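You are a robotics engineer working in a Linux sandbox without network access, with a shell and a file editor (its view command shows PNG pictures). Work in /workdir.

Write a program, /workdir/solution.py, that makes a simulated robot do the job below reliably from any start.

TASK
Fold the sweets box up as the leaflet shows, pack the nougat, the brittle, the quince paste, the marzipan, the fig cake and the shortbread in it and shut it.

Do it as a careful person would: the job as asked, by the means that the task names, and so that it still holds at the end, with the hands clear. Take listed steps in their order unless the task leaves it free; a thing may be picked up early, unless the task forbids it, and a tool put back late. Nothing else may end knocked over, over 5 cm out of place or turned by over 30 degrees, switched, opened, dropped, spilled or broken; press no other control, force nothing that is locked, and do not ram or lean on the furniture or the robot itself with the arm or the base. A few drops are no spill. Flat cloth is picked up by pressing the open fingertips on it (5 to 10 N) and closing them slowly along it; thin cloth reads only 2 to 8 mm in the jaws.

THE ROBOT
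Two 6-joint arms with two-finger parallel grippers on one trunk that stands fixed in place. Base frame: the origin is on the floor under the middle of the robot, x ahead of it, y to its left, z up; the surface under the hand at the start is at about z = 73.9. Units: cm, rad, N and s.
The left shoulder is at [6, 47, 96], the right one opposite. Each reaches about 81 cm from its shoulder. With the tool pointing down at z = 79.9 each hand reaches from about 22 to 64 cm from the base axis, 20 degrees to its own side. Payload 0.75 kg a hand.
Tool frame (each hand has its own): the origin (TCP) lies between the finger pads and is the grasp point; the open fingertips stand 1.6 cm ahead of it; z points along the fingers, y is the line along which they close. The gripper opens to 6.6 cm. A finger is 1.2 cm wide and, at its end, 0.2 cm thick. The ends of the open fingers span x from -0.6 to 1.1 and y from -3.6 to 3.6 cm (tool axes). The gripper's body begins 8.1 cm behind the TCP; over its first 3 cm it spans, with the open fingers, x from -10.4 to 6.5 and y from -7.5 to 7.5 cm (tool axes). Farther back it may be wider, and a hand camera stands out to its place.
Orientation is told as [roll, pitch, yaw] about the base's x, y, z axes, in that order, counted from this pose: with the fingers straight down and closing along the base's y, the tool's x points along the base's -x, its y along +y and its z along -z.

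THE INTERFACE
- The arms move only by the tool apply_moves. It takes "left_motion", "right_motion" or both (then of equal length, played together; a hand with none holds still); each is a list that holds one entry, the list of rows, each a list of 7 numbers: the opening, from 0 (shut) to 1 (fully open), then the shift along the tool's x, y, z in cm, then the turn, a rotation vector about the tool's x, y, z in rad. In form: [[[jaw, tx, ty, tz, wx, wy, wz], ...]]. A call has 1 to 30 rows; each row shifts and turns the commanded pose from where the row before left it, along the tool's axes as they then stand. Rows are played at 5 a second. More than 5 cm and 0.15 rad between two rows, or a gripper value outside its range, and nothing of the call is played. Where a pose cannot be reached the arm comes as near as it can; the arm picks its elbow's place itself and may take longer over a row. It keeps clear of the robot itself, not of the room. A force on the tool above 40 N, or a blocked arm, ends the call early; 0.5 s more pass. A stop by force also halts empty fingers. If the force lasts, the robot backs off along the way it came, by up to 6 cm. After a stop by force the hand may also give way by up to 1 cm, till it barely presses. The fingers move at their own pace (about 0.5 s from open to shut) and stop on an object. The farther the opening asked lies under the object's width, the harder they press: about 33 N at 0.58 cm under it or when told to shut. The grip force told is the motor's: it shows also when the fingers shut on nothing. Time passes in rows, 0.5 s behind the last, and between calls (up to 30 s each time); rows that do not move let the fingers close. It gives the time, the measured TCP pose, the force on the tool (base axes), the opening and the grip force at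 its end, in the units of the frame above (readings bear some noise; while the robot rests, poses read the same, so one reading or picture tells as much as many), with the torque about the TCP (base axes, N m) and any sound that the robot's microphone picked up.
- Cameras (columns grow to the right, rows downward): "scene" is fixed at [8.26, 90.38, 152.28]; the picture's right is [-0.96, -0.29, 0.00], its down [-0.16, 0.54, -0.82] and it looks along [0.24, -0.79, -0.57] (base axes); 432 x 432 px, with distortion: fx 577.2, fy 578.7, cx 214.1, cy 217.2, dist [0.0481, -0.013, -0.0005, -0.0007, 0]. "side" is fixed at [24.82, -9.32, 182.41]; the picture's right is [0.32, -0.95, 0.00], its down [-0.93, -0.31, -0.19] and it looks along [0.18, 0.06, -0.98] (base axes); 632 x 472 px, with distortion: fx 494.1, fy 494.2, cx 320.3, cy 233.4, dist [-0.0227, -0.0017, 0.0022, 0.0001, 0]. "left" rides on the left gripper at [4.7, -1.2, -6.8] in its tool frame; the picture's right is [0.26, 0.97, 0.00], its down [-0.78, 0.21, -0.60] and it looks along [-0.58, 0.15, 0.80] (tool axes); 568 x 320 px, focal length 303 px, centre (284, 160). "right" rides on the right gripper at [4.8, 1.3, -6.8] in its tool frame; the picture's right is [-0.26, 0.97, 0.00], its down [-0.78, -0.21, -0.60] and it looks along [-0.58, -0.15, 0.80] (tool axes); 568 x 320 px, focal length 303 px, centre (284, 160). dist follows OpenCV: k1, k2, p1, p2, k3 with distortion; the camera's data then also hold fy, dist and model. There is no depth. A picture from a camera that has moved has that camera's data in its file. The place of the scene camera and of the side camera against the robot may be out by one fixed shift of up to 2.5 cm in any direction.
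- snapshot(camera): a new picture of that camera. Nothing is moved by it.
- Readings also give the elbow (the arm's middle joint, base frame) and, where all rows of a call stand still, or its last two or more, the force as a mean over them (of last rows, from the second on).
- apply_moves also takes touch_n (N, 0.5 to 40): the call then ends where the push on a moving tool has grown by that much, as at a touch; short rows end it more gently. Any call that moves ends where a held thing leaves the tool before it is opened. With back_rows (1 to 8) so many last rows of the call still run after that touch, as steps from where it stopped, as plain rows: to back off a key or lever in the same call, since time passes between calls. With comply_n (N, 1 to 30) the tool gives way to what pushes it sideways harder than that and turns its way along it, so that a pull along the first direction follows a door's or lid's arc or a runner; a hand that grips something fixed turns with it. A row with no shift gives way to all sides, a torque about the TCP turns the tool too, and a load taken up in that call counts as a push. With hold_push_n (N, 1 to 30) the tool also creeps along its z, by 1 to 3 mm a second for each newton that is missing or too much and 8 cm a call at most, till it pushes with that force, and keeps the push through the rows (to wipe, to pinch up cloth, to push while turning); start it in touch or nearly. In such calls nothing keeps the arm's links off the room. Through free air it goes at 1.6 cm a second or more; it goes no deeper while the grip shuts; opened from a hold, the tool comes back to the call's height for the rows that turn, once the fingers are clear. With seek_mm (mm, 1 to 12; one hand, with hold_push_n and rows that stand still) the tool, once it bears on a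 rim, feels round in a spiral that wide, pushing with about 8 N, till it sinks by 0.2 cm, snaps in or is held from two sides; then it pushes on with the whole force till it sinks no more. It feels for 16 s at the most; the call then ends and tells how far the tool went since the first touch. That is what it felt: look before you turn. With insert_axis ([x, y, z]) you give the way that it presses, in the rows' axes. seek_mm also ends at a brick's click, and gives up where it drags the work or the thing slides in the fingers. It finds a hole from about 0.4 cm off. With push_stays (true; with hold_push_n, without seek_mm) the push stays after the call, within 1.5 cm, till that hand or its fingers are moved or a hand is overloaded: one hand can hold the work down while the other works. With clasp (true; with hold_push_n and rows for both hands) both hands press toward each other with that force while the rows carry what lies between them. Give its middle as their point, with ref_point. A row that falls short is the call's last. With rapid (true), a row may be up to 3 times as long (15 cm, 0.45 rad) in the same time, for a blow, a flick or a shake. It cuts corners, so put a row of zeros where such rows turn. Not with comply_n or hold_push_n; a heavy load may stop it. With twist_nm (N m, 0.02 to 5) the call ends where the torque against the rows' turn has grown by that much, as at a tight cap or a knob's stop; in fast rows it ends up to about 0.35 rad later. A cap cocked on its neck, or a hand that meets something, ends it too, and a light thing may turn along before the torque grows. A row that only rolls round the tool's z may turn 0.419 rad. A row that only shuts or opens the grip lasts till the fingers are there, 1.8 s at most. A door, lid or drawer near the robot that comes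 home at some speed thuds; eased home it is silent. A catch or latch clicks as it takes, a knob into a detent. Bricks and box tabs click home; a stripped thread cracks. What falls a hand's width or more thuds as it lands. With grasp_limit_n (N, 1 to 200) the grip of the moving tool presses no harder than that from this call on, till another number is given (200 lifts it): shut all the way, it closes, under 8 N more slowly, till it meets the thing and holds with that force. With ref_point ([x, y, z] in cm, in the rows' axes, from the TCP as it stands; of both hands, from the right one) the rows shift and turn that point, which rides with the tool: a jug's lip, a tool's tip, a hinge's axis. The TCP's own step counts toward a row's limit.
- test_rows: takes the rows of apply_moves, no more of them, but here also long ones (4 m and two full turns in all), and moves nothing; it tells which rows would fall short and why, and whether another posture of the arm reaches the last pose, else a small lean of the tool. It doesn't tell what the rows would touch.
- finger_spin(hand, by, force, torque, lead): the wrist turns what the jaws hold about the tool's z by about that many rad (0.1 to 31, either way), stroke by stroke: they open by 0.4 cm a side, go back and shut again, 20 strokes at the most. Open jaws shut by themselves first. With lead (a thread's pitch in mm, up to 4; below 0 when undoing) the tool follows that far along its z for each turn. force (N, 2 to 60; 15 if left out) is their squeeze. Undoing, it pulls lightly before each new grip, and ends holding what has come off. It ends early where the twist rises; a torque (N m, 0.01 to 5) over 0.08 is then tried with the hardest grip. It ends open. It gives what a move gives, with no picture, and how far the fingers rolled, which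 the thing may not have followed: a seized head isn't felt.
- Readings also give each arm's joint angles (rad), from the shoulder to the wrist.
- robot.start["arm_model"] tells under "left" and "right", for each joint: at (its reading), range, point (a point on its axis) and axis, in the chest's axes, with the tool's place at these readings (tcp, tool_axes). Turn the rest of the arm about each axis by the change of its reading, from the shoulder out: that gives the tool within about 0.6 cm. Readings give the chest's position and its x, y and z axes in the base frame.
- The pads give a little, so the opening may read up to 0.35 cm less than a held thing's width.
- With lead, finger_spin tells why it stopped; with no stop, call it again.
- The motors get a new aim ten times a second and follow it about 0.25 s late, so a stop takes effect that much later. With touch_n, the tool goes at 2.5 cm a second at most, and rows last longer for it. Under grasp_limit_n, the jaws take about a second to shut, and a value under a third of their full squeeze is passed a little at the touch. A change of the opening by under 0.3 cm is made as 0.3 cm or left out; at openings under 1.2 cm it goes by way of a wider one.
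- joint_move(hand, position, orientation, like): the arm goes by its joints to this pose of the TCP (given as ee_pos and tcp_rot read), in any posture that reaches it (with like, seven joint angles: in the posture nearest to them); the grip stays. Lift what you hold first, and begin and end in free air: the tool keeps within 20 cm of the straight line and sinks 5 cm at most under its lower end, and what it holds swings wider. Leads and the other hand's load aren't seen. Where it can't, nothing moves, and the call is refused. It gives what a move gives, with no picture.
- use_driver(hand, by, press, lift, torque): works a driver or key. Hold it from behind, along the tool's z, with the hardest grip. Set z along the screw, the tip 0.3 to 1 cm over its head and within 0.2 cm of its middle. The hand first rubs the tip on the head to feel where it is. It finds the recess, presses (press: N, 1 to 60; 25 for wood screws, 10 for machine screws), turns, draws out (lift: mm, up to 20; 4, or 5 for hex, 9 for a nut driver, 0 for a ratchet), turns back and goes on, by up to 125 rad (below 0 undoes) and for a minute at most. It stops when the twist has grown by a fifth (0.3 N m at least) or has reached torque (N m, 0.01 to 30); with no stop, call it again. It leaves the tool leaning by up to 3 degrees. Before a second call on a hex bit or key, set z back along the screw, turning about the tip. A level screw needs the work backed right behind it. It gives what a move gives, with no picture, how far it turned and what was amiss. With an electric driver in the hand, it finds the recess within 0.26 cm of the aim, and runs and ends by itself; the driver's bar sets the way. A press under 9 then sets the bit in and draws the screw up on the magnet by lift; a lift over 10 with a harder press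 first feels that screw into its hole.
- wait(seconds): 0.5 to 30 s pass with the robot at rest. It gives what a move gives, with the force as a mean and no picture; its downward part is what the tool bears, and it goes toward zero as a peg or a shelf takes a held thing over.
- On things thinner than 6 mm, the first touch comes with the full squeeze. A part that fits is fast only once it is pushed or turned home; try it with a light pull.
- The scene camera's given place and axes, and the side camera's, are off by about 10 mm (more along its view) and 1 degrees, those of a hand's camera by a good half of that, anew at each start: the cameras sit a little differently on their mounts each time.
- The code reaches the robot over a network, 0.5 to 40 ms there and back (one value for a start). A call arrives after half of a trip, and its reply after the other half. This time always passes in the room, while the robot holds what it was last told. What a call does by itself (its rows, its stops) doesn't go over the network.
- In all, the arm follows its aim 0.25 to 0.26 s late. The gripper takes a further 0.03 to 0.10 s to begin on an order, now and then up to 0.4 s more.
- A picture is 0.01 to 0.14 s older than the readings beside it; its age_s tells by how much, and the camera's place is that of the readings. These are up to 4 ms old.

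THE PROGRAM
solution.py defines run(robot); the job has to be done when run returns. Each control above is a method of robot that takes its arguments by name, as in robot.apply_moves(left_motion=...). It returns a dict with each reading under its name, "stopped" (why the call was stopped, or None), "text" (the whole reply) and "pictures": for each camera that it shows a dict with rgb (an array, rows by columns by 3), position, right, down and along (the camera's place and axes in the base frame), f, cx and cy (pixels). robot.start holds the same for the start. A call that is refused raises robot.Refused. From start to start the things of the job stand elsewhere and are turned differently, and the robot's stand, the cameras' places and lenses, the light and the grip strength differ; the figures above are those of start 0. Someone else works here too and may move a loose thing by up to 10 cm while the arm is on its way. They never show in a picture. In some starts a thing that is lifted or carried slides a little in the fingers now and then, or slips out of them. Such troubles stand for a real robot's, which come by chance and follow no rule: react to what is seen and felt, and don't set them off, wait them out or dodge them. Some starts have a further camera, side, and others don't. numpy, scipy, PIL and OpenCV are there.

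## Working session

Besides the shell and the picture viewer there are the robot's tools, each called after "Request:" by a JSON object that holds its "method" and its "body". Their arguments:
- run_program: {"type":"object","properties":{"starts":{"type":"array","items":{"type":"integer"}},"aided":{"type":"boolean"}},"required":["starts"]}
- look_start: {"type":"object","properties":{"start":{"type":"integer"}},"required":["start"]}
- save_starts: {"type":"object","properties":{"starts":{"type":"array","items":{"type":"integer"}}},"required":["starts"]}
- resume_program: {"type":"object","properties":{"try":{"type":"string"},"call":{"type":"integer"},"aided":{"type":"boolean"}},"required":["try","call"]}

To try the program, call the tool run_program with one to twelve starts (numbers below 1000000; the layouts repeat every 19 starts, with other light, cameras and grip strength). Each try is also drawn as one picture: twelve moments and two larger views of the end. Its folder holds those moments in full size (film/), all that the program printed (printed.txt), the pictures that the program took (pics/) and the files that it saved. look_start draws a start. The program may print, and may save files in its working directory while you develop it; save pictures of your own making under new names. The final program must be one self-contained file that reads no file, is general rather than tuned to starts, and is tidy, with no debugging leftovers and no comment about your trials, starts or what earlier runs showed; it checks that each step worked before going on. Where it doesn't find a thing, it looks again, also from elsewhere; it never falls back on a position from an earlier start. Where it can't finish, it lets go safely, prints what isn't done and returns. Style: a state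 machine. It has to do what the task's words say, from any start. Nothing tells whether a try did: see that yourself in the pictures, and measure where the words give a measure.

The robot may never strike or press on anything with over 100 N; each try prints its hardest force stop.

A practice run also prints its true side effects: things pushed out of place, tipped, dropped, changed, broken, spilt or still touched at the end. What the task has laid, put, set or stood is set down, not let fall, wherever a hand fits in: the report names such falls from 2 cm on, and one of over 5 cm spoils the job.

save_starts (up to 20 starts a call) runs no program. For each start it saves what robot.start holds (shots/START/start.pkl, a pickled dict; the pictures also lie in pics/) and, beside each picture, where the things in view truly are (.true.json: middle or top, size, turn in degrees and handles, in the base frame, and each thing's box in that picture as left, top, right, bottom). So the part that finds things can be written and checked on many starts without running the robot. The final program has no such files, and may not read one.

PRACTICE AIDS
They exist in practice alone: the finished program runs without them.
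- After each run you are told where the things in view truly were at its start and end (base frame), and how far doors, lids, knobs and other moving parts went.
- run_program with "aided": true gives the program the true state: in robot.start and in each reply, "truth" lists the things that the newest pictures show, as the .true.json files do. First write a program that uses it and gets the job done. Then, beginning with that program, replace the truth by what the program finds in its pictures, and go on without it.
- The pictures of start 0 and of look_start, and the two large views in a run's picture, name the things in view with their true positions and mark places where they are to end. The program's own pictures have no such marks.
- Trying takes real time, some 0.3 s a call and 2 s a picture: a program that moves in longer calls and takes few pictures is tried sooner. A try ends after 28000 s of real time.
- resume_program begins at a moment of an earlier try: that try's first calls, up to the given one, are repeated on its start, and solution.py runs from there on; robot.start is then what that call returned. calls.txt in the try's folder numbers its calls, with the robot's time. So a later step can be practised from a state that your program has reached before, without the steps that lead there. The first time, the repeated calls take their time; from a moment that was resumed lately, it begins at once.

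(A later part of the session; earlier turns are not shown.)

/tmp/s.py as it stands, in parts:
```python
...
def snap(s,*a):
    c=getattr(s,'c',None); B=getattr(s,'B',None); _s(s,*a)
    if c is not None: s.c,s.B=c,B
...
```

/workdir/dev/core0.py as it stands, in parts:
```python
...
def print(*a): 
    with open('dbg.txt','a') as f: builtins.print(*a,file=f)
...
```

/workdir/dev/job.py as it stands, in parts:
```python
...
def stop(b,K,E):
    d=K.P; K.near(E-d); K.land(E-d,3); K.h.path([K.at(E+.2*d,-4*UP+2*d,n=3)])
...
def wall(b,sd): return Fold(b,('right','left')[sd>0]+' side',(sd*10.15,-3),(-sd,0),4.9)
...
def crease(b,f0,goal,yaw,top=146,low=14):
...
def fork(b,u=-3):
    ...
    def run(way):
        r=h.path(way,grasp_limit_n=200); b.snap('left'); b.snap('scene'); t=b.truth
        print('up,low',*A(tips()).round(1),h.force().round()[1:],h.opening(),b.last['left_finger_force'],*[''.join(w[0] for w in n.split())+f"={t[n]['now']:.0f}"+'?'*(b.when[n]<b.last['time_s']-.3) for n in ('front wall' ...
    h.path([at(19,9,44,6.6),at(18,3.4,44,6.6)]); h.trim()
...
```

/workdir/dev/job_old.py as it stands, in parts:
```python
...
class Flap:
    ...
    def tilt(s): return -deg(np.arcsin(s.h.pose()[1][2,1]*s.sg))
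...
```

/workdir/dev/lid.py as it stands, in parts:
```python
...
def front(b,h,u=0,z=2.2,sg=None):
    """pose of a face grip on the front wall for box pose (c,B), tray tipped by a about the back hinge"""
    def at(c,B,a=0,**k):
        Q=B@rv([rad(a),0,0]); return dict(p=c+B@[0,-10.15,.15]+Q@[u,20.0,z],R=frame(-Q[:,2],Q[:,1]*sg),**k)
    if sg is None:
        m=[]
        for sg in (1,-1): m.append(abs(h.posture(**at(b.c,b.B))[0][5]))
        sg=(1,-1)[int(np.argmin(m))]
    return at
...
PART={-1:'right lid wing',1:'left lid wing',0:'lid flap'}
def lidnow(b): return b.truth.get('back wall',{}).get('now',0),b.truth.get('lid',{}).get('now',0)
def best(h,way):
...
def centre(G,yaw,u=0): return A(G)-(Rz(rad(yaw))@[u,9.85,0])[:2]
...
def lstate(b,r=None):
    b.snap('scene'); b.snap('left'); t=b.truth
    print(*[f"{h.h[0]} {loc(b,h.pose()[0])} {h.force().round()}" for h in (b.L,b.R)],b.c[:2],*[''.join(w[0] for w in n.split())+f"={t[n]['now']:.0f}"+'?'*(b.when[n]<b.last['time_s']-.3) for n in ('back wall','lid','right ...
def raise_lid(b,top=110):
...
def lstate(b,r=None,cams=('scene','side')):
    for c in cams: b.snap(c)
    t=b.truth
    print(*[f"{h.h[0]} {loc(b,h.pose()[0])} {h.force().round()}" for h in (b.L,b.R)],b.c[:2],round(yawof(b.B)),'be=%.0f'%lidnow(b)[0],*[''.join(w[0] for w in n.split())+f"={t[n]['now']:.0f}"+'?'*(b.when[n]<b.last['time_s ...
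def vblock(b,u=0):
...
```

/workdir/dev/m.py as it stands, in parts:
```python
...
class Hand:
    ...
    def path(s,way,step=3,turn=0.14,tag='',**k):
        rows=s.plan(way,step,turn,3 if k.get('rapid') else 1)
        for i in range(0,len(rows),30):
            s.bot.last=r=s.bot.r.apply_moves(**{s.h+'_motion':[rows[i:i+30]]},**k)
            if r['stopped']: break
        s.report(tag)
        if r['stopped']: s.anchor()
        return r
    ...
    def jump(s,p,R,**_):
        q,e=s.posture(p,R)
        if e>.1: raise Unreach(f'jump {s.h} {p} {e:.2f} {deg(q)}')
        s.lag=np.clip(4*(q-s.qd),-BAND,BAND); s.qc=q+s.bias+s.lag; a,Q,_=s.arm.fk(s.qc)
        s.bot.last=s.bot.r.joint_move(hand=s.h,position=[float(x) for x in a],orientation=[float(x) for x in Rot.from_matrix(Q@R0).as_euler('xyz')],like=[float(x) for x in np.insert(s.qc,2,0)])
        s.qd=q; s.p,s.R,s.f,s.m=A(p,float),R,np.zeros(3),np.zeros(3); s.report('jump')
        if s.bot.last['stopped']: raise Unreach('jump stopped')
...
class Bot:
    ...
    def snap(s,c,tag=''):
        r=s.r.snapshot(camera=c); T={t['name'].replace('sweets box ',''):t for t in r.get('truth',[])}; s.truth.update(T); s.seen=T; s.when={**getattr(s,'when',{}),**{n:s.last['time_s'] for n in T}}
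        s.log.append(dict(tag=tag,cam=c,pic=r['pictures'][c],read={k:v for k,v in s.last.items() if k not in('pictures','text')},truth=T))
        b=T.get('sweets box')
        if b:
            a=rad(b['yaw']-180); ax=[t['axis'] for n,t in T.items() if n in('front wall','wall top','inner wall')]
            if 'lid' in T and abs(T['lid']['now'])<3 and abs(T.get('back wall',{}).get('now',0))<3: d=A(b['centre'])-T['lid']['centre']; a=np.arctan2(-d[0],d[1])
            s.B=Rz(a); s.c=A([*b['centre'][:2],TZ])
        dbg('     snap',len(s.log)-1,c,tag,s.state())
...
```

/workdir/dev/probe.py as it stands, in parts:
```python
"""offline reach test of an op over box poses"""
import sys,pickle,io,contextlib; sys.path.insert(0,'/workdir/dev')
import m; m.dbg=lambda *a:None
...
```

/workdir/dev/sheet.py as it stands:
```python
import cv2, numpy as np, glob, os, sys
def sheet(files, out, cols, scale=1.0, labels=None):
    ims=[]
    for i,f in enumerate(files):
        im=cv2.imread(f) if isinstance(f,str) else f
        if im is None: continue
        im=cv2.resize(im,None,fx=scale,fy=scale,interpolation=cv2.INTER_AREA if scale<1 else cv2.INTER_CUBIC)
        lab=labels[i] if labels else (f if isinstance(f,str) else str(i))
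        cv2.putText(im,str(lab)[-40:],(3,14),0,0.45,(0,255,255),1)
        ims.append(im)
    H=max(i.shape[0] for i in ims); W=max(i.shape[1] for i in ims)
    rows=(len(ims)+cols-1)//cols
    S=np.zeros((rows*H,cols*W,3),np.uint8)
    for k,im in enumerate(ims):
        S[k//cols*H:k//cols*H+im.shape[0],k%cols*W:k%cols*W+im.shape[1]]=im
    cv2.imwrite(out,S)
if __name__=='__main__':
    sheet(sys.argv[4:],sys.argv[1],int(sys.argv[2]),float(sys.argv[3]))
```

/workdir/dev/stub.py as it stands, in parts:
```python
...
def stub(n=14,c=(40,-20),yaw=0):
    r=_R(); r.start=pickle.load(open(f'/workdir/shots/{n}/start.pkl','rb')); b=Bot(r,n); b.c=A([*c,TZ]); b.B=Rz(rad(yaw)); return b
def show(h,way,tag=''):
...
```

View /workdir/view/a.png

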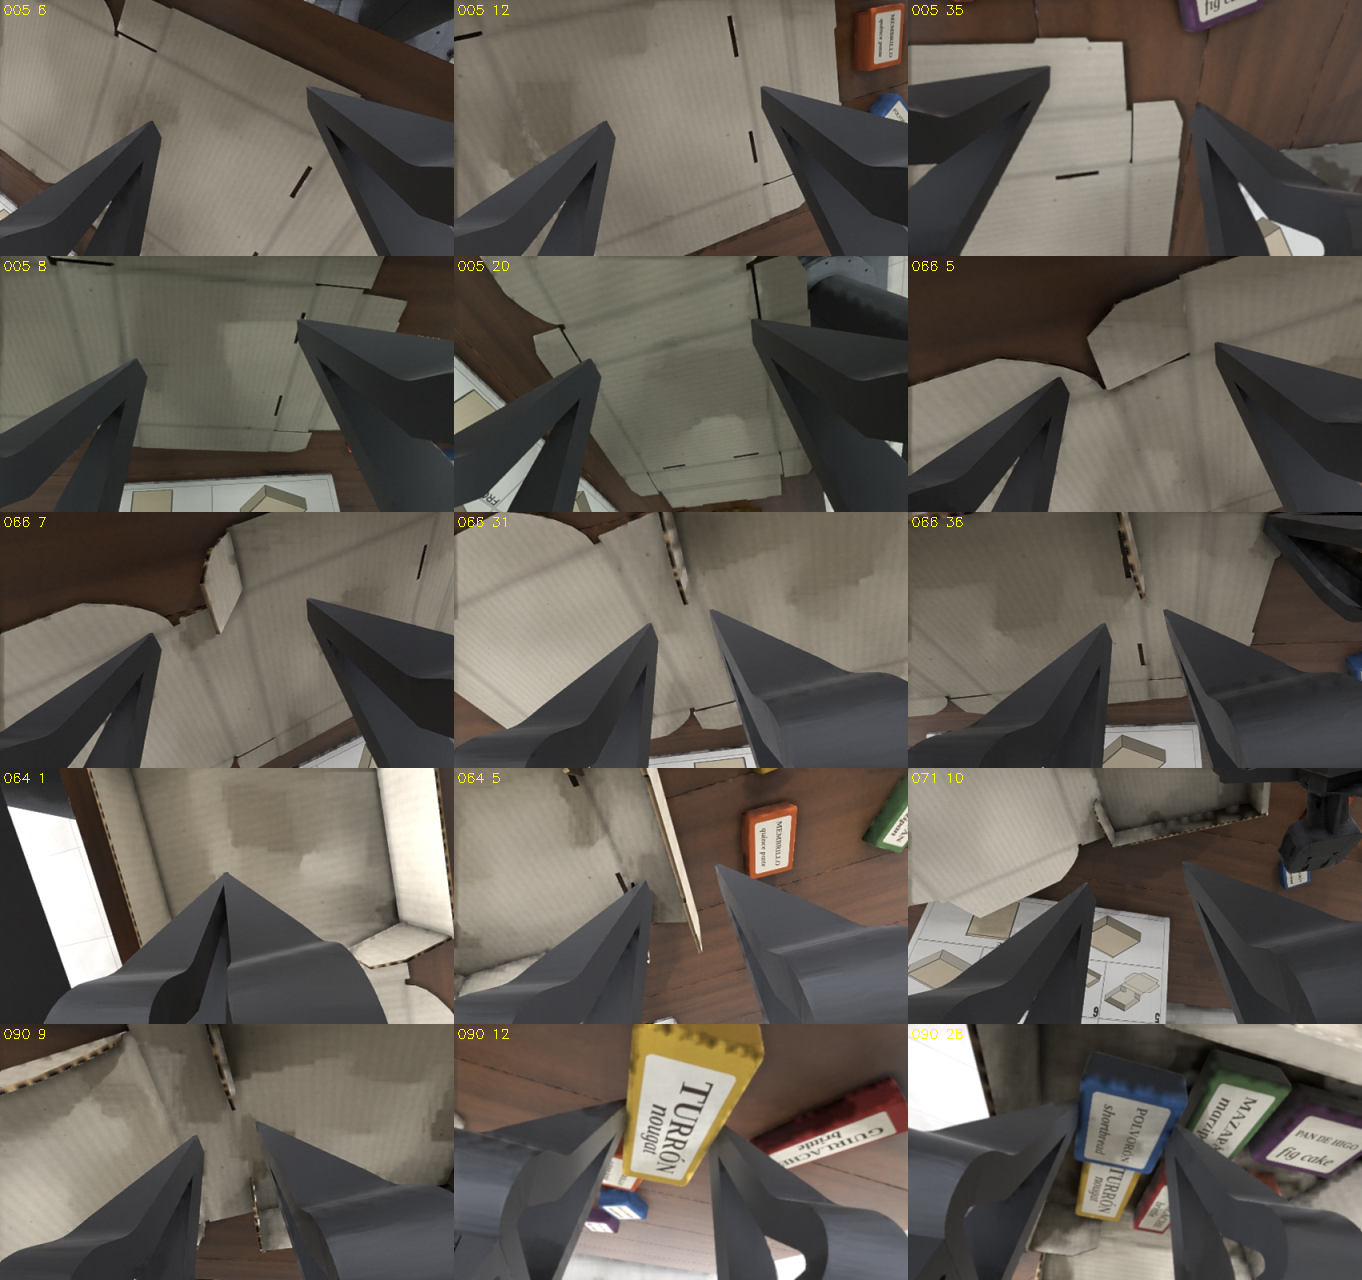

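```bash
mkdir -p /workdir/src; cd /workdir/src
cat > a_motion.py <<'E'
"""Folds the sweets box as its leaflet shows, packs the six sweets in it and shuts it.

Lengths are in cm, forces in N and angles in degrees, except for joint angles and rotation vectors (rad).
Points are in the base frame, but with z counted from the table top. The box has axes of its own: u points away
from the robot, v from the lid towards the front wall.
"""
from collections import namedtuple

import cv2
import numpy as np
from numpy.linalg import norm
from scipy.ndimage import map_coordinates
from scipy.optimize import least_squares
from scipy.spatial.transform import Rotation

UP = np.array([0.0, 0.0, 1.0])
ZERO = np.zeros(3)
TABLE = 73.9 * UP
TOOL_DOWN = np.diag([-1.0, 1.0, -1.0])
OPEN = 6.6


class Trouble(Exception):
    """A step has not worked."""


# ---------------------------------------------------------------------------------------------------- geometry

def vec(*values):
    return np.array(values, float)


def unit(v):
    return np.asarray(v, float) / norm(v)


def cos(angle):
    return np.cos(np.radians(angle))


def sin(angle):
    return np.sin(np.radians(angle))


def angle_of(x, y):
    return np.degrees(np.arctan2(y, x))


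def arc(a, b, angle):
    """The direction that lies by the angle from a towards b."""
    return a * cos(angle) + b * sin(angle)


def spin(w):
    """The matrix of a rotation vector."""
    return cv2.Rodrigues(np.asarray(w, float))[0]


def turned(axis, angle):
    return spin(np.radians(angle) * np.asarray(axis, float))


def rotvec(R):
    return Rotation.from_matrix(R).as_rotvec()


def tool_axes(along, closing):
    """The orientation of a tool that points along one direction and closes as nearly as it can along another."""
    z = unit(along)
    y = unit(closing - z * (closing @ z))
    return np.column_stack([np.cross(y, z), y, z])


def leaning(heading, lean, closing):
    """The orientation of a tool that points down and, by the lean, towards the heading."""
    return tool_axes(arc(-UP, unit(heading), lean), closing)


def flipped(R):
    return R * vec(-1, -1, 1)


# ------------------------------------------------------------------------------------------------------ motion

JOINTS = [0, 1, 3, 4, 5, 6]
TIP = vec(0.33, 0, 1.51)
BACKLASH = np.radians([0.05, 0.65, 0.35, 0.22, 0.22, 0.25])
STIFFNESS = vec(50, 300, 250, 9, 40, 10)
BODY = np.array([[x * s, y * t, z] for x, y in ((1, 2.5), (0, 7.5)) for t in (1, -1) for z in (-9.7, -12.7)
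                 for s in (-10.4, 6.5)])
STAND_EDGE, STAND_TOP = 18.0, 9.1


class Arm:
    """Kinematics of one arm."""

    def __init__(self, model, chest):
        origin = np.asarray(chest) - TABLE
        self.rest = np.array(model['at'])[JOINTS]
        self.points = np.array(model['point'])[JOINTS] + origin
        self.axes = np.array([unit(a) for a in np.array(model['axis'])[JOINTS]])
        self.low, self.high = np.array(model['range'])[JOINTS].T
        self.tcp = np.array(model['tcp']) + origin
        left, _, right = np.linalg.svd(np.array(model['tool_axes']).T)
        self.tool = left @ right
        self.shoulder = self.points[1]

    def forward(self, q):
        """The place and orientation of the TCP, and the Jacobian."""
        R, t, axes, points = np.eye(3), ZERO, [], []
        for axis, point, angle in zip(self.axes, self.points, q - self.rest):
            axes.append(R @ axis)
            points.append(R @ point + t)
            Q = spin(axis * angle)
            R, t = R @ Q, t + R @ (point - Q @ point)
        p, axes = R @ self.tcp + t, np.array(axes)
        return p, R @ self.tool, np.vstack([np.cross(axes, p - np.array(points)).T, axes.T])

    def inverse(self, p, R, q, calm=0):
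        """The joints near q for a pose, and the error left. `calm` keeps a straight wrist from spinning."""
        weights, roll, brake = vec(3, 3, 3, 20, 20, 20), q[3], np.diag([0, 0, 0, calm, 0, 0])
        for _ in range(30):
            at, Q, J = self.forward(q)
            error, J = np.r_[p - at, rotvec(R @ Q.T)] * weights, J * weights[:, None]
            step = np.linalg.solve(J.T @ J + 0.3 * np.eye(6) + brake, J.T @ error + brake[3] * (roll - q[3]))
            before, q = q, np.clip(q + step * min(1, 0.5 / (np.abs(step).max() + 1e-9)), self.low, self.high)
            if np.abs(q - before).max() < 3e-5:
                break
        allowed = (1.5 if abs(q[4]) < 0.4 else 0.3) if calm else 0
        return q, norm(error[:3]) / 3 + max(0, norm(error[3:]) - allowed)

    def guess(self, p, R):
        """Joints for a pose with the elbow up and the forearm rolled little."""
        wrist = p - 20 * R[:, 2]
        q = vec(np.arctan2(*(wrist - self.shoulder)[1::-1]), 0.4, 1.3, 0, 0, 0)
        for _ in range(12):
            at, Q, J = self.forward(q)
            J = (J[:3] + np.cross(J[3:].T, -20 * Q[:, 2]).T)[:, :3]
            step = np.linalg.solve(J.T @ J + 4 * np.eye(3), J.T @ (wrist - at + 20 * Q[:, 2]))
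            q[:3] = np.clip(q[:3] + np.clip(step, -0.4, 0.4), self.low[:3], self.high[:3])
        _, Q, J = self.forward(q)
        x, y = J[3:, 3], J[3:, 4]
        frame, sense = np.column_stack([x, y, np.cross(x, y)]), np.sign(x @ J[3:, 5])
        q[3:] = Rotation.from_matrix(frame.T @ R @ Q.T @ frame).as_euler('XYX') * [1, 1, sense]
        if abs(q[3]) > 2.2:
            q[3:] = q[3] - np.pi * np.sign(q[3]), -q[4], q[5] - np.pi * np.sign(q[5])
        if abs(q[4]) < 0.1:
            q[3:] = 0, q[4] * np.cos(q[3]), (q[5] + q[3] * sense + np.pi) % (2 * np.pi) - np.pi
        return q


class Hand:
    """Moves the point between the fingertips through waypoints.

    A waypoint is a dict; what it leaves out stays as it is. p, R: place and orientation; f, m: the force and moment
    to exert, got by aiming the soft joints beyond the pose; jaw: the opening; ramp: change the opening gradually;
    n: the least number of rows.
    """

    def __init__(self, rig, name):
        self.rig, self.name = rig, name
        self.arm = Arm(rig.robot.start['arm_model'][name], rig.reply['chest position'])
        self.offsets, self.bias = np.zeros(6), np.zeros(6)
        self.jaw = min(OPEN, self.opening())
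        self.anchor()

    def reading(self, what):
        return np.array(self.rig.reply[f'{self.name}_{what}'])

    def opening(self):
        return float(self.reading('opening'))

    def force(self):
        return self.reading('force')

    def joints(self):
        R = Rotation.from_euler('xyz', self.reading('tcp_rot')).as_matrix() @ TOOL_DOWN
        return self.arm.inverse(self.reading('ee_pos') - TABLE, R, self.reading('joint angles')[JOINTS])[0]

    def pose_at(self, q):
        p, R, _ = self.arm.forward(q + self.offsets)
        return p + R @ TIP, R

    def pose(self):
        return self.pose_at(self.joints())

    def heading(self, p):
        """The level direction from the shoulder to a point."""
        return unit((p - self.arm.shoulder) * vec(1, 1, 0))

    def anchor(self):
        """Takes the measured pose as the commanded one, as the robot does after a stop."""
        self.q = self.sent = self.joints()
        self.slack, self.f, self.m = np.zeros(6), ZERO, ZERO
        self.p, self.R = self.pose_at(self.q)

    def solve(self, p, R, q, calm=5):
        q, error = self.arm.inverse(p - R @ TIP, R, q + self.offsets, calm)
        return q - self.offsets, error

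    def posture(self, p, R):
        q = self.arm.guess(p - R @ TIP, R)
        return self.solve(p, R, q - self.offsets, 5 * (abs(q[4]) < 0.1))

    def margin(self, way):
        """How easily the arm follows the poses: far from joint limits, stand and table. Below -5: not at all."""
        p, R = way[0]['p'], way[0]['R']
        (q, error), least, rolled = self.posture(p, R), 0.5, 0
        for point in way:
            turn = rotvec(R.T @ point['R'])
            for t in np.linspace(0, 1, int(norm(turn) / 0.25) + 2)[1:]:
                if error > 0.1:
                    return -10 - error
                roll, at, Q = q[3], p + t * (point['p'] - p), R @ spin(t * turn)
                q, error = self.solve(at, Q, q)
                body = at + BODY @ Q.T
                room = min(np.maximum(body[:, 0] - STAND_EDGE, body[:, 2] - STAND_TOP).min(), body[:, 2].min())
                least = min(least, (q - self.arm.low).min(), (self.arm.high - q).min(), 0.2 * room)
                rolled += abs(q[3] - roll)
            p, R = point['p'], point['R']
        return least - 0.15 * rolled if error < 0.1 else -10 - error

    def easiest(self, way_for, options):
        """The option whose way has the best margin."""
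        margins = [self.margin(way_for(option)) for option in options]
        if max(margins) < -5:
            raise Trouble(f'the {self.name} hand cannot reach')
        return options[int(np.argmax(margins))]

    def rows_to(self, q):
        (a, Ra, _), (b, Rb, _), self.sent = self.arm.forward(self.sent), self.arm.forward(q), q
        shift, turn = Ra.T @ (b - a), rotvec(Ra.T @ Rb)
        n = int(max(1, np.ceil(norm(shift) / 4.9), np.ceil(norm(turn) / 0.149)))
        jaw = np.clip(self.jaw / OPEN, 0, 1)
        return [np.r_[jaw, spin(-turn * i / n) @ shift / n, turn / n].tolist() for i in range(n)]

    def plan(self, way):
        rows, before = [], dict(vars(self))
        for point in way:
            p, R, f = point.get('p', self.p), point.get('R', self.R), point.get('f', self.f)
            m, jaw = point.get('m', ZERO if 'f' in point else self.m), point.get('jaw', self.jaw)
            turn, first_jaw = rotvec(self.R.T @ R), self.jaw
            n = int(max(point.get('n', 1), np.ceil(norm(p - self.p) / 3 - 1e-6), np.ceil(norm(turn) / 0.14 - 1e-6)))
            for t in np.arange(1, n + 1) / n:
                Q = self.R @ spin(turn * t)
                q, error = self.solve(self.p + t * (p - self.p), Q, self.q)
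                if error > 0.1:
                    vars(self).update(before)
                    raise Trouble(f'the {self.name} hand cannot reach {p.round(1)}')
                self.slack, self.q = np.clip(self.slack + 4 * (q - self.q), -BACKLASH, BACKLASH), q
                self.jaw = first_jaw + t * (jaw - first_jaw) if point.get('ramp') else jaw
                force = self.f + t * (f - self.f)
                moment = self.m + t * (m - self.m) + np.cross(Q @ TIP, force) / 100
                give = self.arm.forward(q)[2].T @ np.r_[force / 100, moment] / STIFFNESS
                rows += self.rows_to(q + self.slack + self.bias + give)
            self.p, self.R, self.f, self.m = p, R, f, m
        return rows

    def move(self, *way, **options):
        self.rig.play({self: self.plan(way)}, **options)

    def trim(self, times=2):
        """Takes out the error by which the joints have come to rest off their aim. Only in free air."""
        for _ in range(times):
            q = self.joints()
            p, R = self.pose_at(q)
            if norm(p - self.p) < 0.1 and norm(rotvec(R @ self.R.T)) < 0.007:
                return
            if norm(p - self.p) > 2.5:
                raise Trouble(f'the {self.name} hand fell short')
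            error = self.q - q
            self.slack = np.where(np.abs(error) > 0.001, np.sign(error) * BACKLASH, self.slack)
            self.bias = np.clip(self.bias + 0.8 * error, -0.04, 0.04)
            self.move({})

    def jump(self, point):
        """Goes to a waypoint in free air by the joints."""
        q, error = self.posture(point['p'], point['R'])
        if error > 0.1:
            raise Trouble(f"the {self.name} hand cannot reach {point['p'].round(1)}")
        slack = np.clip(4 * (q - self.q), -BACKLASH, BACKLASH)
        sent = q + self.bias + slack
        p, R, _ = self.arm.forward(sent)
        self.rig.call('joint_move', hand=self.name, position=(p + TABLE).tolist(), like=np.insert(sent, 2, 0).tolist(),
                      orientation=Rotation.from_matrix(R @ TOOL_DOWN).as_euler('xyz').tolist())
        self.q, self.sent, self.slack = q, sent, slack
        self.p, self.R, self.f, self.m = point['p'], point['R'], ZERO, ZERO

    def rise(self, height, jaw=None):
        jaw = self.jaw if jaw is None else jaw
        if self.p[2] < height - 1 or abs(jaw - self.jaw) > 0.1:
            self.move(dict(p=self.p + max(0, height - self.p[2]) * UP, f=ZERO, jaw=jaw), grasp_limit_n=200)


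class Rig:
    """The robot's two hands and its latest reply."""

    def __init__(self, robot):
        self.robot, self.reply = robot, dict(robot.start)
        self.left, self.right = Hand(self, 'left'), Hand(self, 'right')
        self.heard = ''

    def call(self, control, **arguments):
        try:
            reply = getattr(self.robot, control)(**arguments)
        except self.robot.Refused as refusal:
            raise Trouble(f'{control} was refused: {refusal}') from None
        self.reply.update(reply)
        self.heard += ''.join(line for line in reply['text'].splitlines() if line.startswith('heard'))
        if reply['stopped']:
            self.left.anchor()
            self.right.anchor()
            raise Trouble(f"{control} was stopped: {reply['stopped']}")
        return reply

    def play(self, rows, **options):
        for first in range(0, max(map(len, rows.values())), 30):
            motions = {f'{hand.name}_motion': [part[first:first + 30]] for hand, part in rows.items()}
            self.call('apply_moves', **motions, **options)

    def move_both(self, left_way, right_way):
        """Both hands pass their waypoints at the same moments."""
        rows = {self.left: [], self.right: []}
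        for points in zip(left_way, right_way):
            for hand, point in zip(rows, points):
                rows[hand] += hand.plan([point])
            count = max(map(len, rows.values()))
            for hand, part in rows.items():
                part += [[hand.jaw / OPEN] + [0.0] * 6] * (count - len(part))
        self.play(rows)
E
cat > b_vision.py <<'E'


# ----------------------------------------------------------------------------------------------------- the box

Panel = namedtuple('Panel', 'name parent hinge outward outline')
SIDES = {'near': -1, 'far': 1}
CARD = 0.3
FLOOR, WALL, LID = 10.15, 4.9, 19.3
EAR_CREASE, WING_CREASE = 9.85, 9.7


def blank_panels():
    """The panels of the flat blank in box axes, each after the one that it is hinged to."""
    def strip(name, parent, *half):
        hinge = half[0][1]
        outline = np.array([*half, *[(-u, v) for u, v in half[::-1]]])
        return Panel(name, parent, vec(0, hinge, 0), vec(0, np.sign(hinge), 0), outline)

    panels = [strip('floor', None, (10.15, -10.15), (10.15, 10.15)),
              strip('front wall', 'floor', (10.25, 10.15), (10.25, 15.05)),
              strip('wall top', 'front wall', (9.85, 15.05), (9.85, 15.65)),
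              strip('inner wall', 'wall top', (9.85, 15.65), (9.85, 20.37)),
              strip('back wall', 'floor', (10.15, -10.15), (10.15, -15.05)),
              strip('lid', 'back wall', (9.7, -15.05), (9.7, -34.35)),
              strip('flap', 'lid', (9.27, -34.35), (8.1, -38.49))]
    for side, s in SIDES.items():
        def part(name, parent, hinge, outward, *outline):
            return Panel(f'{side} {name}', parent, vec(*hinge, 0), vec(*outward, 0), np.array(outline) * [s, 1])

        panels += [part('side', 'floor', (s * FLOOR, 0), (s, 0),
                        (10.15, -9.85), (15.04, -9.85), (15.04, 9.85), (10.15, 9.85)),
                   part('front ear', f'{side} side', (0, EAR_CREASE), (0, 1),
                        (10.46, 9.85), (14.85, 9.85), (14.85, 13.85), (13.9, 15.77), (10.46, 15.77)),
                   part('back ear', f'{side} side', (0, -EAR_CREASE), (0, -1),
                        (10.46, -9.85), (14.85, -9.85), (14.85, -13.47), (13.9, -15.45), (10.46, -15.45)),
                   part('wing', 'lid', (s * WING_CREASE, 0), (s, 0), (9.7, -15.4), (10.27, -15.68), (11.6, -16.6),
                        (12.95, -18.43), (13.82, -20.3), (13.82, -32.2), (9.7, -33.75))]
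    return panels


PANELS = blank_panels()
BOX_KEYS = ['x', 'y', 'yaw'] + [panel.name for panel in PANELS[1:]]


def spins(axis, angles):
    return Rotation.from_rotvec(np.outer(np.radians(angles), axis)).as_matrix()


def box_faces(states, eye):
    """For rows of values in the order of BOX_KEYS: the corners of each panel's face towards the eye."""
    frames = {'floor': (spins(UP, states[:, 2]), np.c_[states[:, :2], np.full(len(states), CARD / 2)])}
    for panel, angles in zip(PANELS[1:], states[:, 3:].T):
        (R, t), Q = frames[panel.parent], spins(np.cross(panel.outward, UP), angles)
        frames[panel.name] = R @ Q, t + np.einsum('nij,nj->ni', R, panel.hinge - Q @ panel.hinge)
    faces = []
    for panel in PANELS:
        R, t = frames[panel.name]
        corners = t[:, None] + np.einsum('nij,kj->nki', R[:, :, :2], panel.outline)
        facing = np.tanh(((eye - t) * R[:, :, 2]).sum(1))
        faces.append(corners + (CARD / 2 * facing[:, None] * R[:, :, 2])[:, None])
    return faces


class Box(dict):
    """What is known of the box: its place, its yaw and the angle of each crease."""

    def __init__(self, **known):
        super().__init__(dict.fromkeys(BOX_KEYS, 0.0), **known)

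    def placed(self, x, y, yaw):
        return Box(**{**self, 'x': x, 'y': y, 'yaw': yaw})

    @property
    def pose(self):
        return vec(self['x'], self['y'], self['yaw'])

    @property
    def axes(self):
        return turned(UP, self['yaw'])

    @property
    def U(self):
        return self.axes[:, 0]

    @property
    def V(self):
        return self.axes[:, 1]

    def at(self, u, v, z):
        return vec(self['x'], self['y'], 0) + self.axes @ vec(u, v, z)

    def local(self, p):
        return self.axes.T @ (p - self.at(0, 0, 0))


# ------------------------------------------------------------------------------------------------------ vision

FINGER = np.array([[-0.5, 0, 1.6], [0.5, 0, 1.6], [0.5, 0.17, 1.6], [-0.5, 0.17, 1.6],
                   [-1.42, 0.25, -1], [1.27, 0.16, -1], [1.0, 1.33, -1], [-1.42, 0.9, -1]])
FINGER_ROOT = np.array([[-3, 0.6, -5.5], [1.9, 3.4, -5.5], [2.4, 0.5, -5.5], [-3, 3.4, -5.5], [2, 2, -3],
                        [2.8, 3.4, -4.5]])
CARD_TINT = vec(0.06, 0.15)


def search(score, mean, spread, rounds=8, count=90):
    """Maximises a score of rows of values by drawing them ever closer round the best ones."""
    random, best = np.random.default_rng(0), mean
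    for _ in range(rounds):
        trials = np.vstack([best, mean + spread * random.normal(size=(count, len(mean)))])
        elite = trials[np.argsort(-score(trials))[:max(10, count // 12)]]
        best, mean, spread = elite[0], elite.mean(0), 0.75 * elite.std(0) + 0.25 * spread
    return best


def soft_step(x, width):
    return 0.5 + 0.5 * np.tanh(x / width)


def pixels(image, points, order=1):
    return map_coordinates(image, [points[..., 1], points[..., 0]], order=order, mode='constant')


def tints(rgb):
    """Log ratios of red to green and of green to blue: they hardly change with shade or exposure."""
    logs = np.log(rgb + 2.0)
    return logs[..., :2] - logs[..., 1:]


class Camera:
    """A hand camera: its mount, measured from the fingertips, and the colour cast of its pictures."""

    def __init__(self, hand):
        self.hand = hand
        picture = hand.rig.call('snapshot', camera=hand.name)['pictures'][hand.name]
        p, R = hand.pose()
        self.place = R.T @ (picture['position'] - TABLE - p)
        self.axes = np.array([picture['right'], picture['down'], picture['along']]) @ R
        self.focus, self.centre = picture['f'], vec(picture['cx'], picture['cy']) - 0.5
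        self.shape = picture['rgb'].shape[:2]
        on_fingers = cv2.erode(self.finger_mask(hand.opening()), np.ones((41, 41))) > 0
        self.grey = np.median(tints(picture['rgb'][on_fingers]), axis=0)
        self.card = self.grey + CARD_TINT

    def image_of(self, q):
        """Pixels of points in the camera's axes."""
        return q[..., :2] / np.maximum(q[..., 2:], 0.5) * self.focus + self.centre

    def fingers(self, corners, opening, place):
        return [self.image_of(((corners + vec(0, opening / 2, 0)) * vec(1, s, 1) - TIP - place) @ self.axes.T)
                for s in (-1, 1)]

    def finger_mask(self, opening):
        mask = np.zeros(self.shape, np.uint8)
        for points in self.fingers(np.vstack([FINGER, FINGER_ROOT]), opening, self.place):
            cv2.fillConvexPoly(mask, cv2.convexHull(points.astype(np.int32)), 1)
        return cv2.dilate(mask, np.ones((7, 7)))

    def aim(self, target, R, distance):
        """The waypoint from which the target shows just above the gap between the fingers."""
        return dict(p=target - R @ (distance * unit(vec(0, -0.1, 1)) @ self.axes + self.place), R=R)

    def shoot(self):
        rgb = self.hand.rig.call('snapshot', camera=self.hand.name)['pictures'][self.hand.name]['rgb']
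        return View(self, rgb, self.hand.joints(), self.hand.opening())

    def learn_card(self, views):
        """Moves the tint of card to where the bright pixels near it are densest."""
        colours = np.vstack([view.colour[::4, ::4].reshape(-1, 3) for view in views])
        found = tints(colours)
        for width in (0.05, 0.05, 0.04, 0.04, 0.03, 0.03):
            weights = colours[:, 1] ** 2 * np.exp(-0.5 * (((found - self.card) / width) ** 2).sum(1))
            self.card = weights @ found / (weights.sum() + 1e-9)

    def learn_mount(self, views):
        """Finds the camera's place from the outline of the open fingers, which stay dark in every view."""
        brightest = np.log(np.max([view.colour[..., 1] for view in views], axis=0) + 2)
        opening, edges = views[0].opening, []
        for points in self.fingers(FINGER, opening, self.place):
            hull = cv2.convexHull(points.astype(np.float32), clockwise=True, returnPoints=False).ravel()
            edges.append(np.array([(a, b) for a, b in zip(hull, np.roll(hull, -1)) if min(a, b) < 4]))

        def contrast(image, reach, places):
            total, along = 0, np.linspace(0.05, 0.95, 12)[:, None]
            for points, pairs in zip(self.fingers(FINGER, opening, places[:, None]), edges):
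                a, b = points[:, pairs[:, 0], None], points[:, pairs[:, 1], None]
                out = (b - a)[..., ::-1] * vec(-1, 1) / norm(b - a, axis=-1, keepdims=True) * reach
                step = pixels(image, a + along * (b - a) + out) - pixels(image, a + along * (b - a) - out)
                lengths = norm(FINGER[pairs[:, 0]] - FINGER[pairs[:, 1]], axis=1)
                total = total + np.clip(step, -0.8, 0.8).mean(2) @ lengths
            return total

        for reach, spread in ((8, 0.6), (3, 0.15), (1.2, 0.05)):
            image = cv2.GaussianBlur(brightest, (0, 0), reach / 2)
            self.place = search(lambda places: contrast(image, reach, places), self.place, np.full(3, spread), 6, 300)


class View:
    """One picture with the joints at which it was taken."""

    def __init__(self, camera, rgb, joints, opening):
        self.camera, self.joints, self.opening = camera, joints, opening
        self.colour = cv2.GaussianBlur(rgb.astype(np.float32), (0, 0), 0.9)
        self.refresh()

    def refresh(self):
        """Applies the present calibration. `cardness` is 1 on card, -1 on the background and 0 on the robot."""
        camera = self.camera
        p, R = camera.hand.pose_at(self.joints)
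        self.eye, self.axes = p + R @ camera.place, camera.axes @ R.T
        self.free = 1.0 - camera.finger_mask(self.opening)
        red, yellow = np.moveaxis(tints(self.colour) - camera.card, -1, 0)
        coloured = soft_step(np.maximum(np.abs(red) - 0.09, yellow - 0.16), 0.03)
        grey = soft_step(-yellow - 0.07, 0.02) * (1 - coloured * (red > 0))
        card = (1 - coloured) * (1 - grey) * self.free
        green = self.colour[..., 1]
        level = np.percentile(green[card > 0.5], 60) if (card > 0.5).sum() > 100 else 120
        lit, dazzled = soft_step(green / level - 0.4, 0.1), soft_step(self.colour.max(2) - 248, 4)
        bright = soft_step(green / level - 0.9, 0.15)
        self.cardness = (card * lit - coloured * (1 - grey) - 0.5 * grey * bright) * (1 - dazzled) * self.free

    def seen(self, points):
        """Points in the camera's axes."""
        return (points - self.eye) @ self.axes.T


class Plan:
    """An image of a view spread out on the table top, to be compared with the outlines of solids."""

    def __init__(self, view, image, centre, half, cell):
        self.eye, self.corner, self.cell = view.eye, centre[:2] - half, cell
        steps = np.arange(0, 2 * half, cell)
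        x, y = np.meshgrid(steps + self.corner[0], steps + self.corner[1])
        q = view.seen(np.dstack([x, y, 0 * x]))
        where = view.camera.image_of(q).astype(np.float32)
        self.values = cv2.remap(image.astype(np.float32), where, None, cv2.INTER_LINEAR) * (q[..., 2] > 1)

    def cells(self, points):
        """Where the lines of sight through the points meet the table."""
        stretch = self.eye[2] / np.maximum(self.eye[2] - points[..., 2:], 1)
        return (self.eye[:2] + (points[..., :2] - self.eye[:2]) * stretch - self.corner) / self.cell

    def covers(self, faces):
        polygons = [np.round(16 * self.cells(face)).astype(np.int32) for face in faces]
        for corners in zip(*polygons):
            mask = np.zeros(self.values.shape, np.uint8)
            for polygon in corners:
                cv2.fillConvexPoly(mask, polygon, 1, shift=4)
            yield mask

    def scores(self, faces):
        """The sum of the image, in cm2, under each of the solids."""
        return np.array([cv2.mean(self.values, mask)[0] * cv2.countNonZero(mask)
                         for mask in self.covers(faces)]) * self.cell ** 2


def outline_samples():
    """Points along all panel edges, as the indices of two corners, the share of the way, and the panel."""
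    samples, first = [], 0
    for number, panel in enumerate(PANELS):
        count = len(panel.outline)
        for a in range(count):
            b = (a + 1) % count
            n = max(1, int(norm(panel.outline[b] - panel.outline[a]) / 0.6))
            samples += [(first + a, first + b, (i + 0.5) / n, number) for i in range(n)]
        first += count
    a, b, share, number = np.array(samples).T
    return a.astype(int), b.astype(int), share[:, None], number.astype(int)


class BoxFit:
    """Fits the box to one view: by the area of card first, then by the edges of its outline.

    `spreads` names the values that may have changed, each with how far. The view itself may be off by a small
    shift and turn of the camera, the last six unknowns.
    """
    FROM, TO, SHARE, PANEL = outline_samples()

    def __init__(self, view, box, spreads, wobble=(0.05, 0.003)):
        self.view, self.keys = view, list(spreads)
        self.known = np.array([box[key] for key in BOX_KEYS])
        self.columns = [BOX_KEYS.index(key) for key in self.keys]
        self.expected = np.r_[self.known[self.columns], np.zeros(6)]
        self.spread = np.r_[list(spreads.values()), np.repeat(wobble, 3)]
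        self.x = self.expected.copy()
        self.plan = Plan(view, view.cardness, box.at(0, -9, 0), 45, 0.36)

    def faces(self, rows):
        states = np.tile(self.known, (len(rows), 1))
        states[:, self.columns] = rows[:, :len(self.keys)]
        return box_faces(states, self.view.eye)

    def by_area(self, count=90):
        mean, spread = self.expected[:-6], self.spread[:-6]
        self.x[:-6] = search(lambda rows: self.plan.scores(self.faces(rows)) - (((rows - mean) / spread) ** 2).sum(1),
                             mean, spread, 9, count)
        return self

    def in_image(self, rows, points):
        turns = Rotation.from_rotvec(rows[:, -3:]).as_matrix()
        return self.view.camera.image_of(np.einsum('nij,nkj->nki', turns, self.view.seen(points)) + rows[:, None, -6:-3])

    def outline(self, rows):
        corners = np.concatenate(self.faces(rows), axis=1)
        return self.in_image(rows, corners[:, self.FROM] * (1 - self.SHARE) + corners[:, self.TO] * self.SHARE)

    def silhouette(self):
        """Which samples should show against the background, and their outward normals in the image."""
        def normals(corners, middles):
            along = corners[self.TO] - corners[self.FROM]
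            out = along[:, ::-1] * vec(1, -1) / (norm(along, axis=1, keepdims=True) + 1e-9)
            return out * np.sign(((corners[self.FROM] - middles[self.PANEL]) * out).sum(1, keepdims=True))

        rows = self.x[None]
        faces = self.faces(rows)
        corners, middles = np.hstack(faces)[0], np.array([face[0].mean(0) for face in faces])
        points = corners[self.FROM] * (1 - self.SHARE) + corners[self.TO] * self.SHARE
        beside = self.plan.cells(points) + 2 * normals(self.plan.cells(corners), self.plan.cells(middles))
        shown = (pixels(next(self.plan.covers(faces)), beside, 0) == 0) & (self.view.seen(points)[:, 2] > 4)
        return shown, normals(self.in_image(rows, corners[None])[0], self.in_image(rows, middles[None])[0])

    def edges(self, points, normals, reach):
        """How far along its normal each point has an edge from card to background, and whether it has one."""
        steps = np.arange(-reach - 4, reach + 4.1, 0.5)
        lines = points[:, None] + steps[:, None] * normals[:, None]
        slope = np.abs(np.gradient(pixels(self.view.colour[..., 1], lines), axis=1))[:, 8:-8]
        cardness = pixels(self.view.cardness, lines)
        inside, outside = cardness[:, :-16] + cardness[:, 3:-13], -cardness[:, 16:] - cardness[:, 13:-3]
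        strength = slope * np.clip(np.minimum(inside, 2 * outside), 0, 1) * (1 - 0.4 * np.abs(steps[8:-8]) / reach)
        row, best = np.arange(len(points)), strength[:, 1:-1].argmax(1) + 1
        before, peak, after = (slope[row, best + i] for i in (-1, 0, 1))
        between = np.clip(0.5 * (before - after) / np.minimum(before - 2 * peak + after, -1e-6), -1, 1)
        return steps[8 + best] + 0.5 * between, strength[row, best] > 1.2

    def by_edges(self, reaches=(10, 7, 5, 3, 3)):
        nudges = np.diag(self.spread * 1e-3)
        for reach in reaches:
            (shown, normals), points = self.silhouette(), self.outline(np.vstack([self.x, self.x + nudges]))
            offsets, found = self.edges(points[0], normals, reach)
            used = shown & found
            J = ((points[1:, used] - points[0, used]) * normals[used]).sum(2).T / 1e-3
            step, noise = np.zeros(len(self.x)), max(0.7, reach / 5)
            for _ in range(5):
                weights = 0.3 / (noise ** 2 + (offsets[used] - J @ step) ** 2)
                self.information = J.T @ (weights[:, None] * J) + np.eye(len(step))
                pull = J.T @ (weights * offsets[used]) + (self.expected - self.x) / self.spread
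                step = np.linalg.solve(self.information, pull)
            self.x = self.x + step * self.spread
        clear = np.all([np.abs(pixels(self.view.cardness, points[0] + d * normals)) > 0.25 for d in (-4, 4)], axis=0)
        self.matched = int((used & (np.abs(offsets) < 2)).sum())
        self.quality = self.matched / max(40, (shown & (clear | used)).sum())
        return self

    def values(self):
        return dict(zip(self.keys, self.x))

    def covariance(self):
        return np.linalg.inv(self.information) * np.outer(self.spread, self.spread)


def calibrate(views, box):
    """Finds each arm's joint offsets and camera tilt, and the pose of the flat blank, from views of it.

    Returns how many of each hand's views agree with the result.
    """
    cameras = list(dict.fromkeys(view.camera for view in views))
    mounts = {camera: (camera.place, camera.axes) for camera in cameras}
    spread = np.tile(np.radians([1.2, 1.2, 1.5, 2.5, 2.5, 2.5, 0.5, 0.5, 0.5]), len(cameras))
    unsteady = np.diag(np.repeat([0.05, 0.002], 3) ** 2)

    def adopt(x):
        box.update(zip(BOX_KEYS, x[:3]))
        for camera, part in zip(cameras, np.split(x[3:], len(cameras))):
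            (place, axes), tilt = mounts[camera], spin(part[6:])
            camera.hand.offsets, camera.place, camera.axes = part[:6], tilt @ place, axes @ tilt.T

    def sighting(view, rough):
        """The blank's origin and axes as the camera saw them, and the weights of their errors."""
        view.refresh()
        guess = Box(**BoxFit(view, box, dict(x=2.5, y=2.5, yaw=4)).by_area(60).values()) if rough else box
        fit = BoxFit(view, guess, {}, (1.5, 0.06))
        fit.by_edges((16, 12, 8, 5, 3, 3) if rough else (5, 3, 3))
        turn, weights = spin(fit.x[3:]), np.linalg.cholesky(np.linalg.inv(fit.covariance() + unsteady)).T
        origin = turn @ view.seen(guess.at(0, 0, 0)) + fit.x[:3]
        return view, origin, turn @ view.axes @ guess.axes, weights * (fit.quality > 0.5)

    def errors(x, sightings):
        adopt(x)
        rows = []
        for view, origin, axes, weights in sightings:
            p, R = view.camera.hand.pose_at(view.joints)
            to_camera = view.camera.axes @ R.T
            turn = axes @ (to_camera @ box.axes).T
            shift = origin - turn @ to_camera @ (box.at(0, 0, 0) - p - R @ view.camera.place)
            rows.append(weights @ np.r_[shift, rotvec(turn)])
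        return np.r_[np.ravel(rows), x[3:] / spread]

    x = np.r_[box.pose, np.zeros(len(spread))]
    for rough in (True, False):
        sightings = [sighting(view, rough) for view in views]
        x = least_squares(errors, x, x_scale=np.r_[1, 1, 2, spread], loss='soft_l1', f_scale=2, max_nfev=20,
                          args=(sightings,)).x
        misfit = norm(errors(x, sightings)[:6 * len(views)].reshape(-1, 6), axis=1)
    good = [view for (view, _, _, weights), error in zip(sightings, misfit) if weights.any() and error < 8]
    return [sum(view.camera is camera for view in good) for camera in cameras]
E
cat > /workdir/dev/build.sh <<'E'
#!/bin/bash
cd /workdir; cat src/[a-z]_*.py > dev/final.py; python3 -m py_compile dev/final.py
E
chmod +x /workdir/dev/build.sh; /workdir/dev/build.sh
cat > /workdir/dev/off.py <<'E'
"""offline helpers: rebuild cameras/views from logs"""
import sys,pickle,time,cv2,numpy as np; sys.path.insert(0,'/workdir/dev')
from final import *
from sheet import sheet
np.set_printoptions(precision=2,suppress=True,linewidth=200,legacy='1.25')
class Replay:
    class Refused(Exception): pass
    def __init__(s,start): s.start=start; s.cur=start
    def snapshot(s,camera): return dict(s.cur,stopped=None,text='')
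    def set(s,snap): s.cur=dict(snap['read'],pictures={snap['cam']:snap['pic']})
def rig_of(n):
    r=Replay(pickle.load(open(f'/workdir/shots/{n}/start.pkl','rb'))); rig=Rig(r); return r,rig,{h.name:Camera(h) for h in (rig.left,rig.right)}
def draw(fit,card=False):
    v=fit.view; im=np.clip(v.colour[:,:,::-1],0,255).astype(np.uint8).copy()
    if card: im=cv2.cvtColor((127+127*v.cardness).astype(np.uint8),cv2.COLOR_GRAY2BGR)
    sh,n=fit.silhouette(); P=fit.outline(fit.x[None])[0]; o,f=fit.edges(P,n,3)
    for p,s,g in zip(P,sh,f&(abs(o)<2)):
        if abs(p).max()<2000: cv2.circle(im,tuple(p.round().astype(int)),1 if s else 0,(0,255,0) if s and g else (0,0,255) if s else (255,128,0),-1)
    return im
E
cat > /tmp/t1.py <<'E'
import sys; sys.path.insert(0,'/workdir/dev')
from off import *
M=pickle.load(open('/workdir/dev/mounts.pkl','rb')); ims=[]
for n in (17,14,1):
    r,rig,C=rig_of(n); L=pickle.load(open(f'/workdir/runs/005_start{n}/log.pkl','rb'))['snaps']; V=[]
    T={k:t for s in L for k,t in s['truth'].items()}['sweets box']
    for s in L[6:28:3]+L[34:40]:
        r.set(s); V.append(C[s['cam']].shoot())
    t=time.time()
    for h,c in C.items():
        vs=[v for v in V if v.camera is c]; g=c.card.copy(); c.learn_card(vs); c.learn_mount(vs); print(h,'grey',c.grey,'card',g,c.card,'mount',c.place+TIP,M[f'005_start{n}{h}'][0])
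    V[0].refresh(); box=Box(x=42,y=-19); box.update(BoxFit(V[0],box,dict(x=7,y=7,yaw=25)).by_area(300).values()); print(box.pose,time.time()-t)
    print(calibrate(V,box),box.pose,T['centre'],T['yaw']%360-180,time.time()-t)
    for h,c in C.items(): print(h,np.degrees(c.hand.offsets),c.place+TIP)
    for v in V[::7]:
        v.refresh(); f=BoxFit(v,box,{}).by_edges((3,)); ims+=[draw(f,True)]
sheet(ims,'/workdir/view/a.png',2,1)
E
python3 /tmp/t1.py
```

```text
left grey [-0.01 -0.05] card [0.05 0.1 ] [0.04 0.08] mount [ 5.19 -0.92 -7.92] [ 5.24 -0.89 -7.91]
right grey [ 0.   -0.03] card [0.06 0.12] [0.05 0.1 ] mount [ 5.54  1.44 -7.08] [ 5.52  1.42 -7.08]
[ 41.28 -15.14  -0.88] 0.4519469738006592
[8, 6] [ 41.02 -14.78   2.08] [41.2, -15.1, 74.0] 1.0 4.232010841369629
left [-1.04  0.19 -0.05  0.19  3.49  1.  ] [ 5.25 -0.88 -7.9 ]
right [ 0.94 -0.32  0.35 -0.74 -0.42  1.04] [ 5.48  1.52 -7.11]
left grey [0.01 0.06] card [0.07 0.21] [0.07 0.19] mount [ 4.72 -0.74 -6.79] [ 4.71 -0.83 -6.81]
right grey [0. 0.] card [0.06 0.15] [0.06 0.15] mount [ 4.14  1.21 -7.03] [ 4.08  1.34 -7.05]
[ 40.09 -16.91   1.  ] 0.4239065647125244
[7, 6] [ 41.   -16.12   3.37] [40.3, -16.4, 74.0] 3.0 3.835620164871216
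left [ 0.7   0.21 -0.37 -3.64 -0.29  1.25] [ 4.66 -0.8  -6.81]
right [ 0.61  0.65 -0.99 -1.13 -0.84 -0.54] [ 4.12  1.27 -7.03]
left grey [0.   0.03] card [0.06 0.18] [0.05 0.15] mount [ 4.86 -1.29 -6.95] [ 4.87 -1.29 -6.99]
right grey [-0.04  0.02] card [0.02 0.17] [0.01 0.14] mount [ 4.54  1.68 -7.11] [ 4.61  1.65 -7.11]
[ 42.56 -17.05   1.54] 0.40333080291748047
[8, 5] [ 40.75 -16.21  -3.49] [40.7, -16.8, 74.0] -4.0 4.2672834396362305
left [-0.2   0.26 -0.18 -2.52  2.45  0.14] [ 4.83 -1.25 -6.98]
right [-1.27 -0.26 -0.01  5.24 -0.07  0.91] [ 4.61  1.68 -7.08]
```

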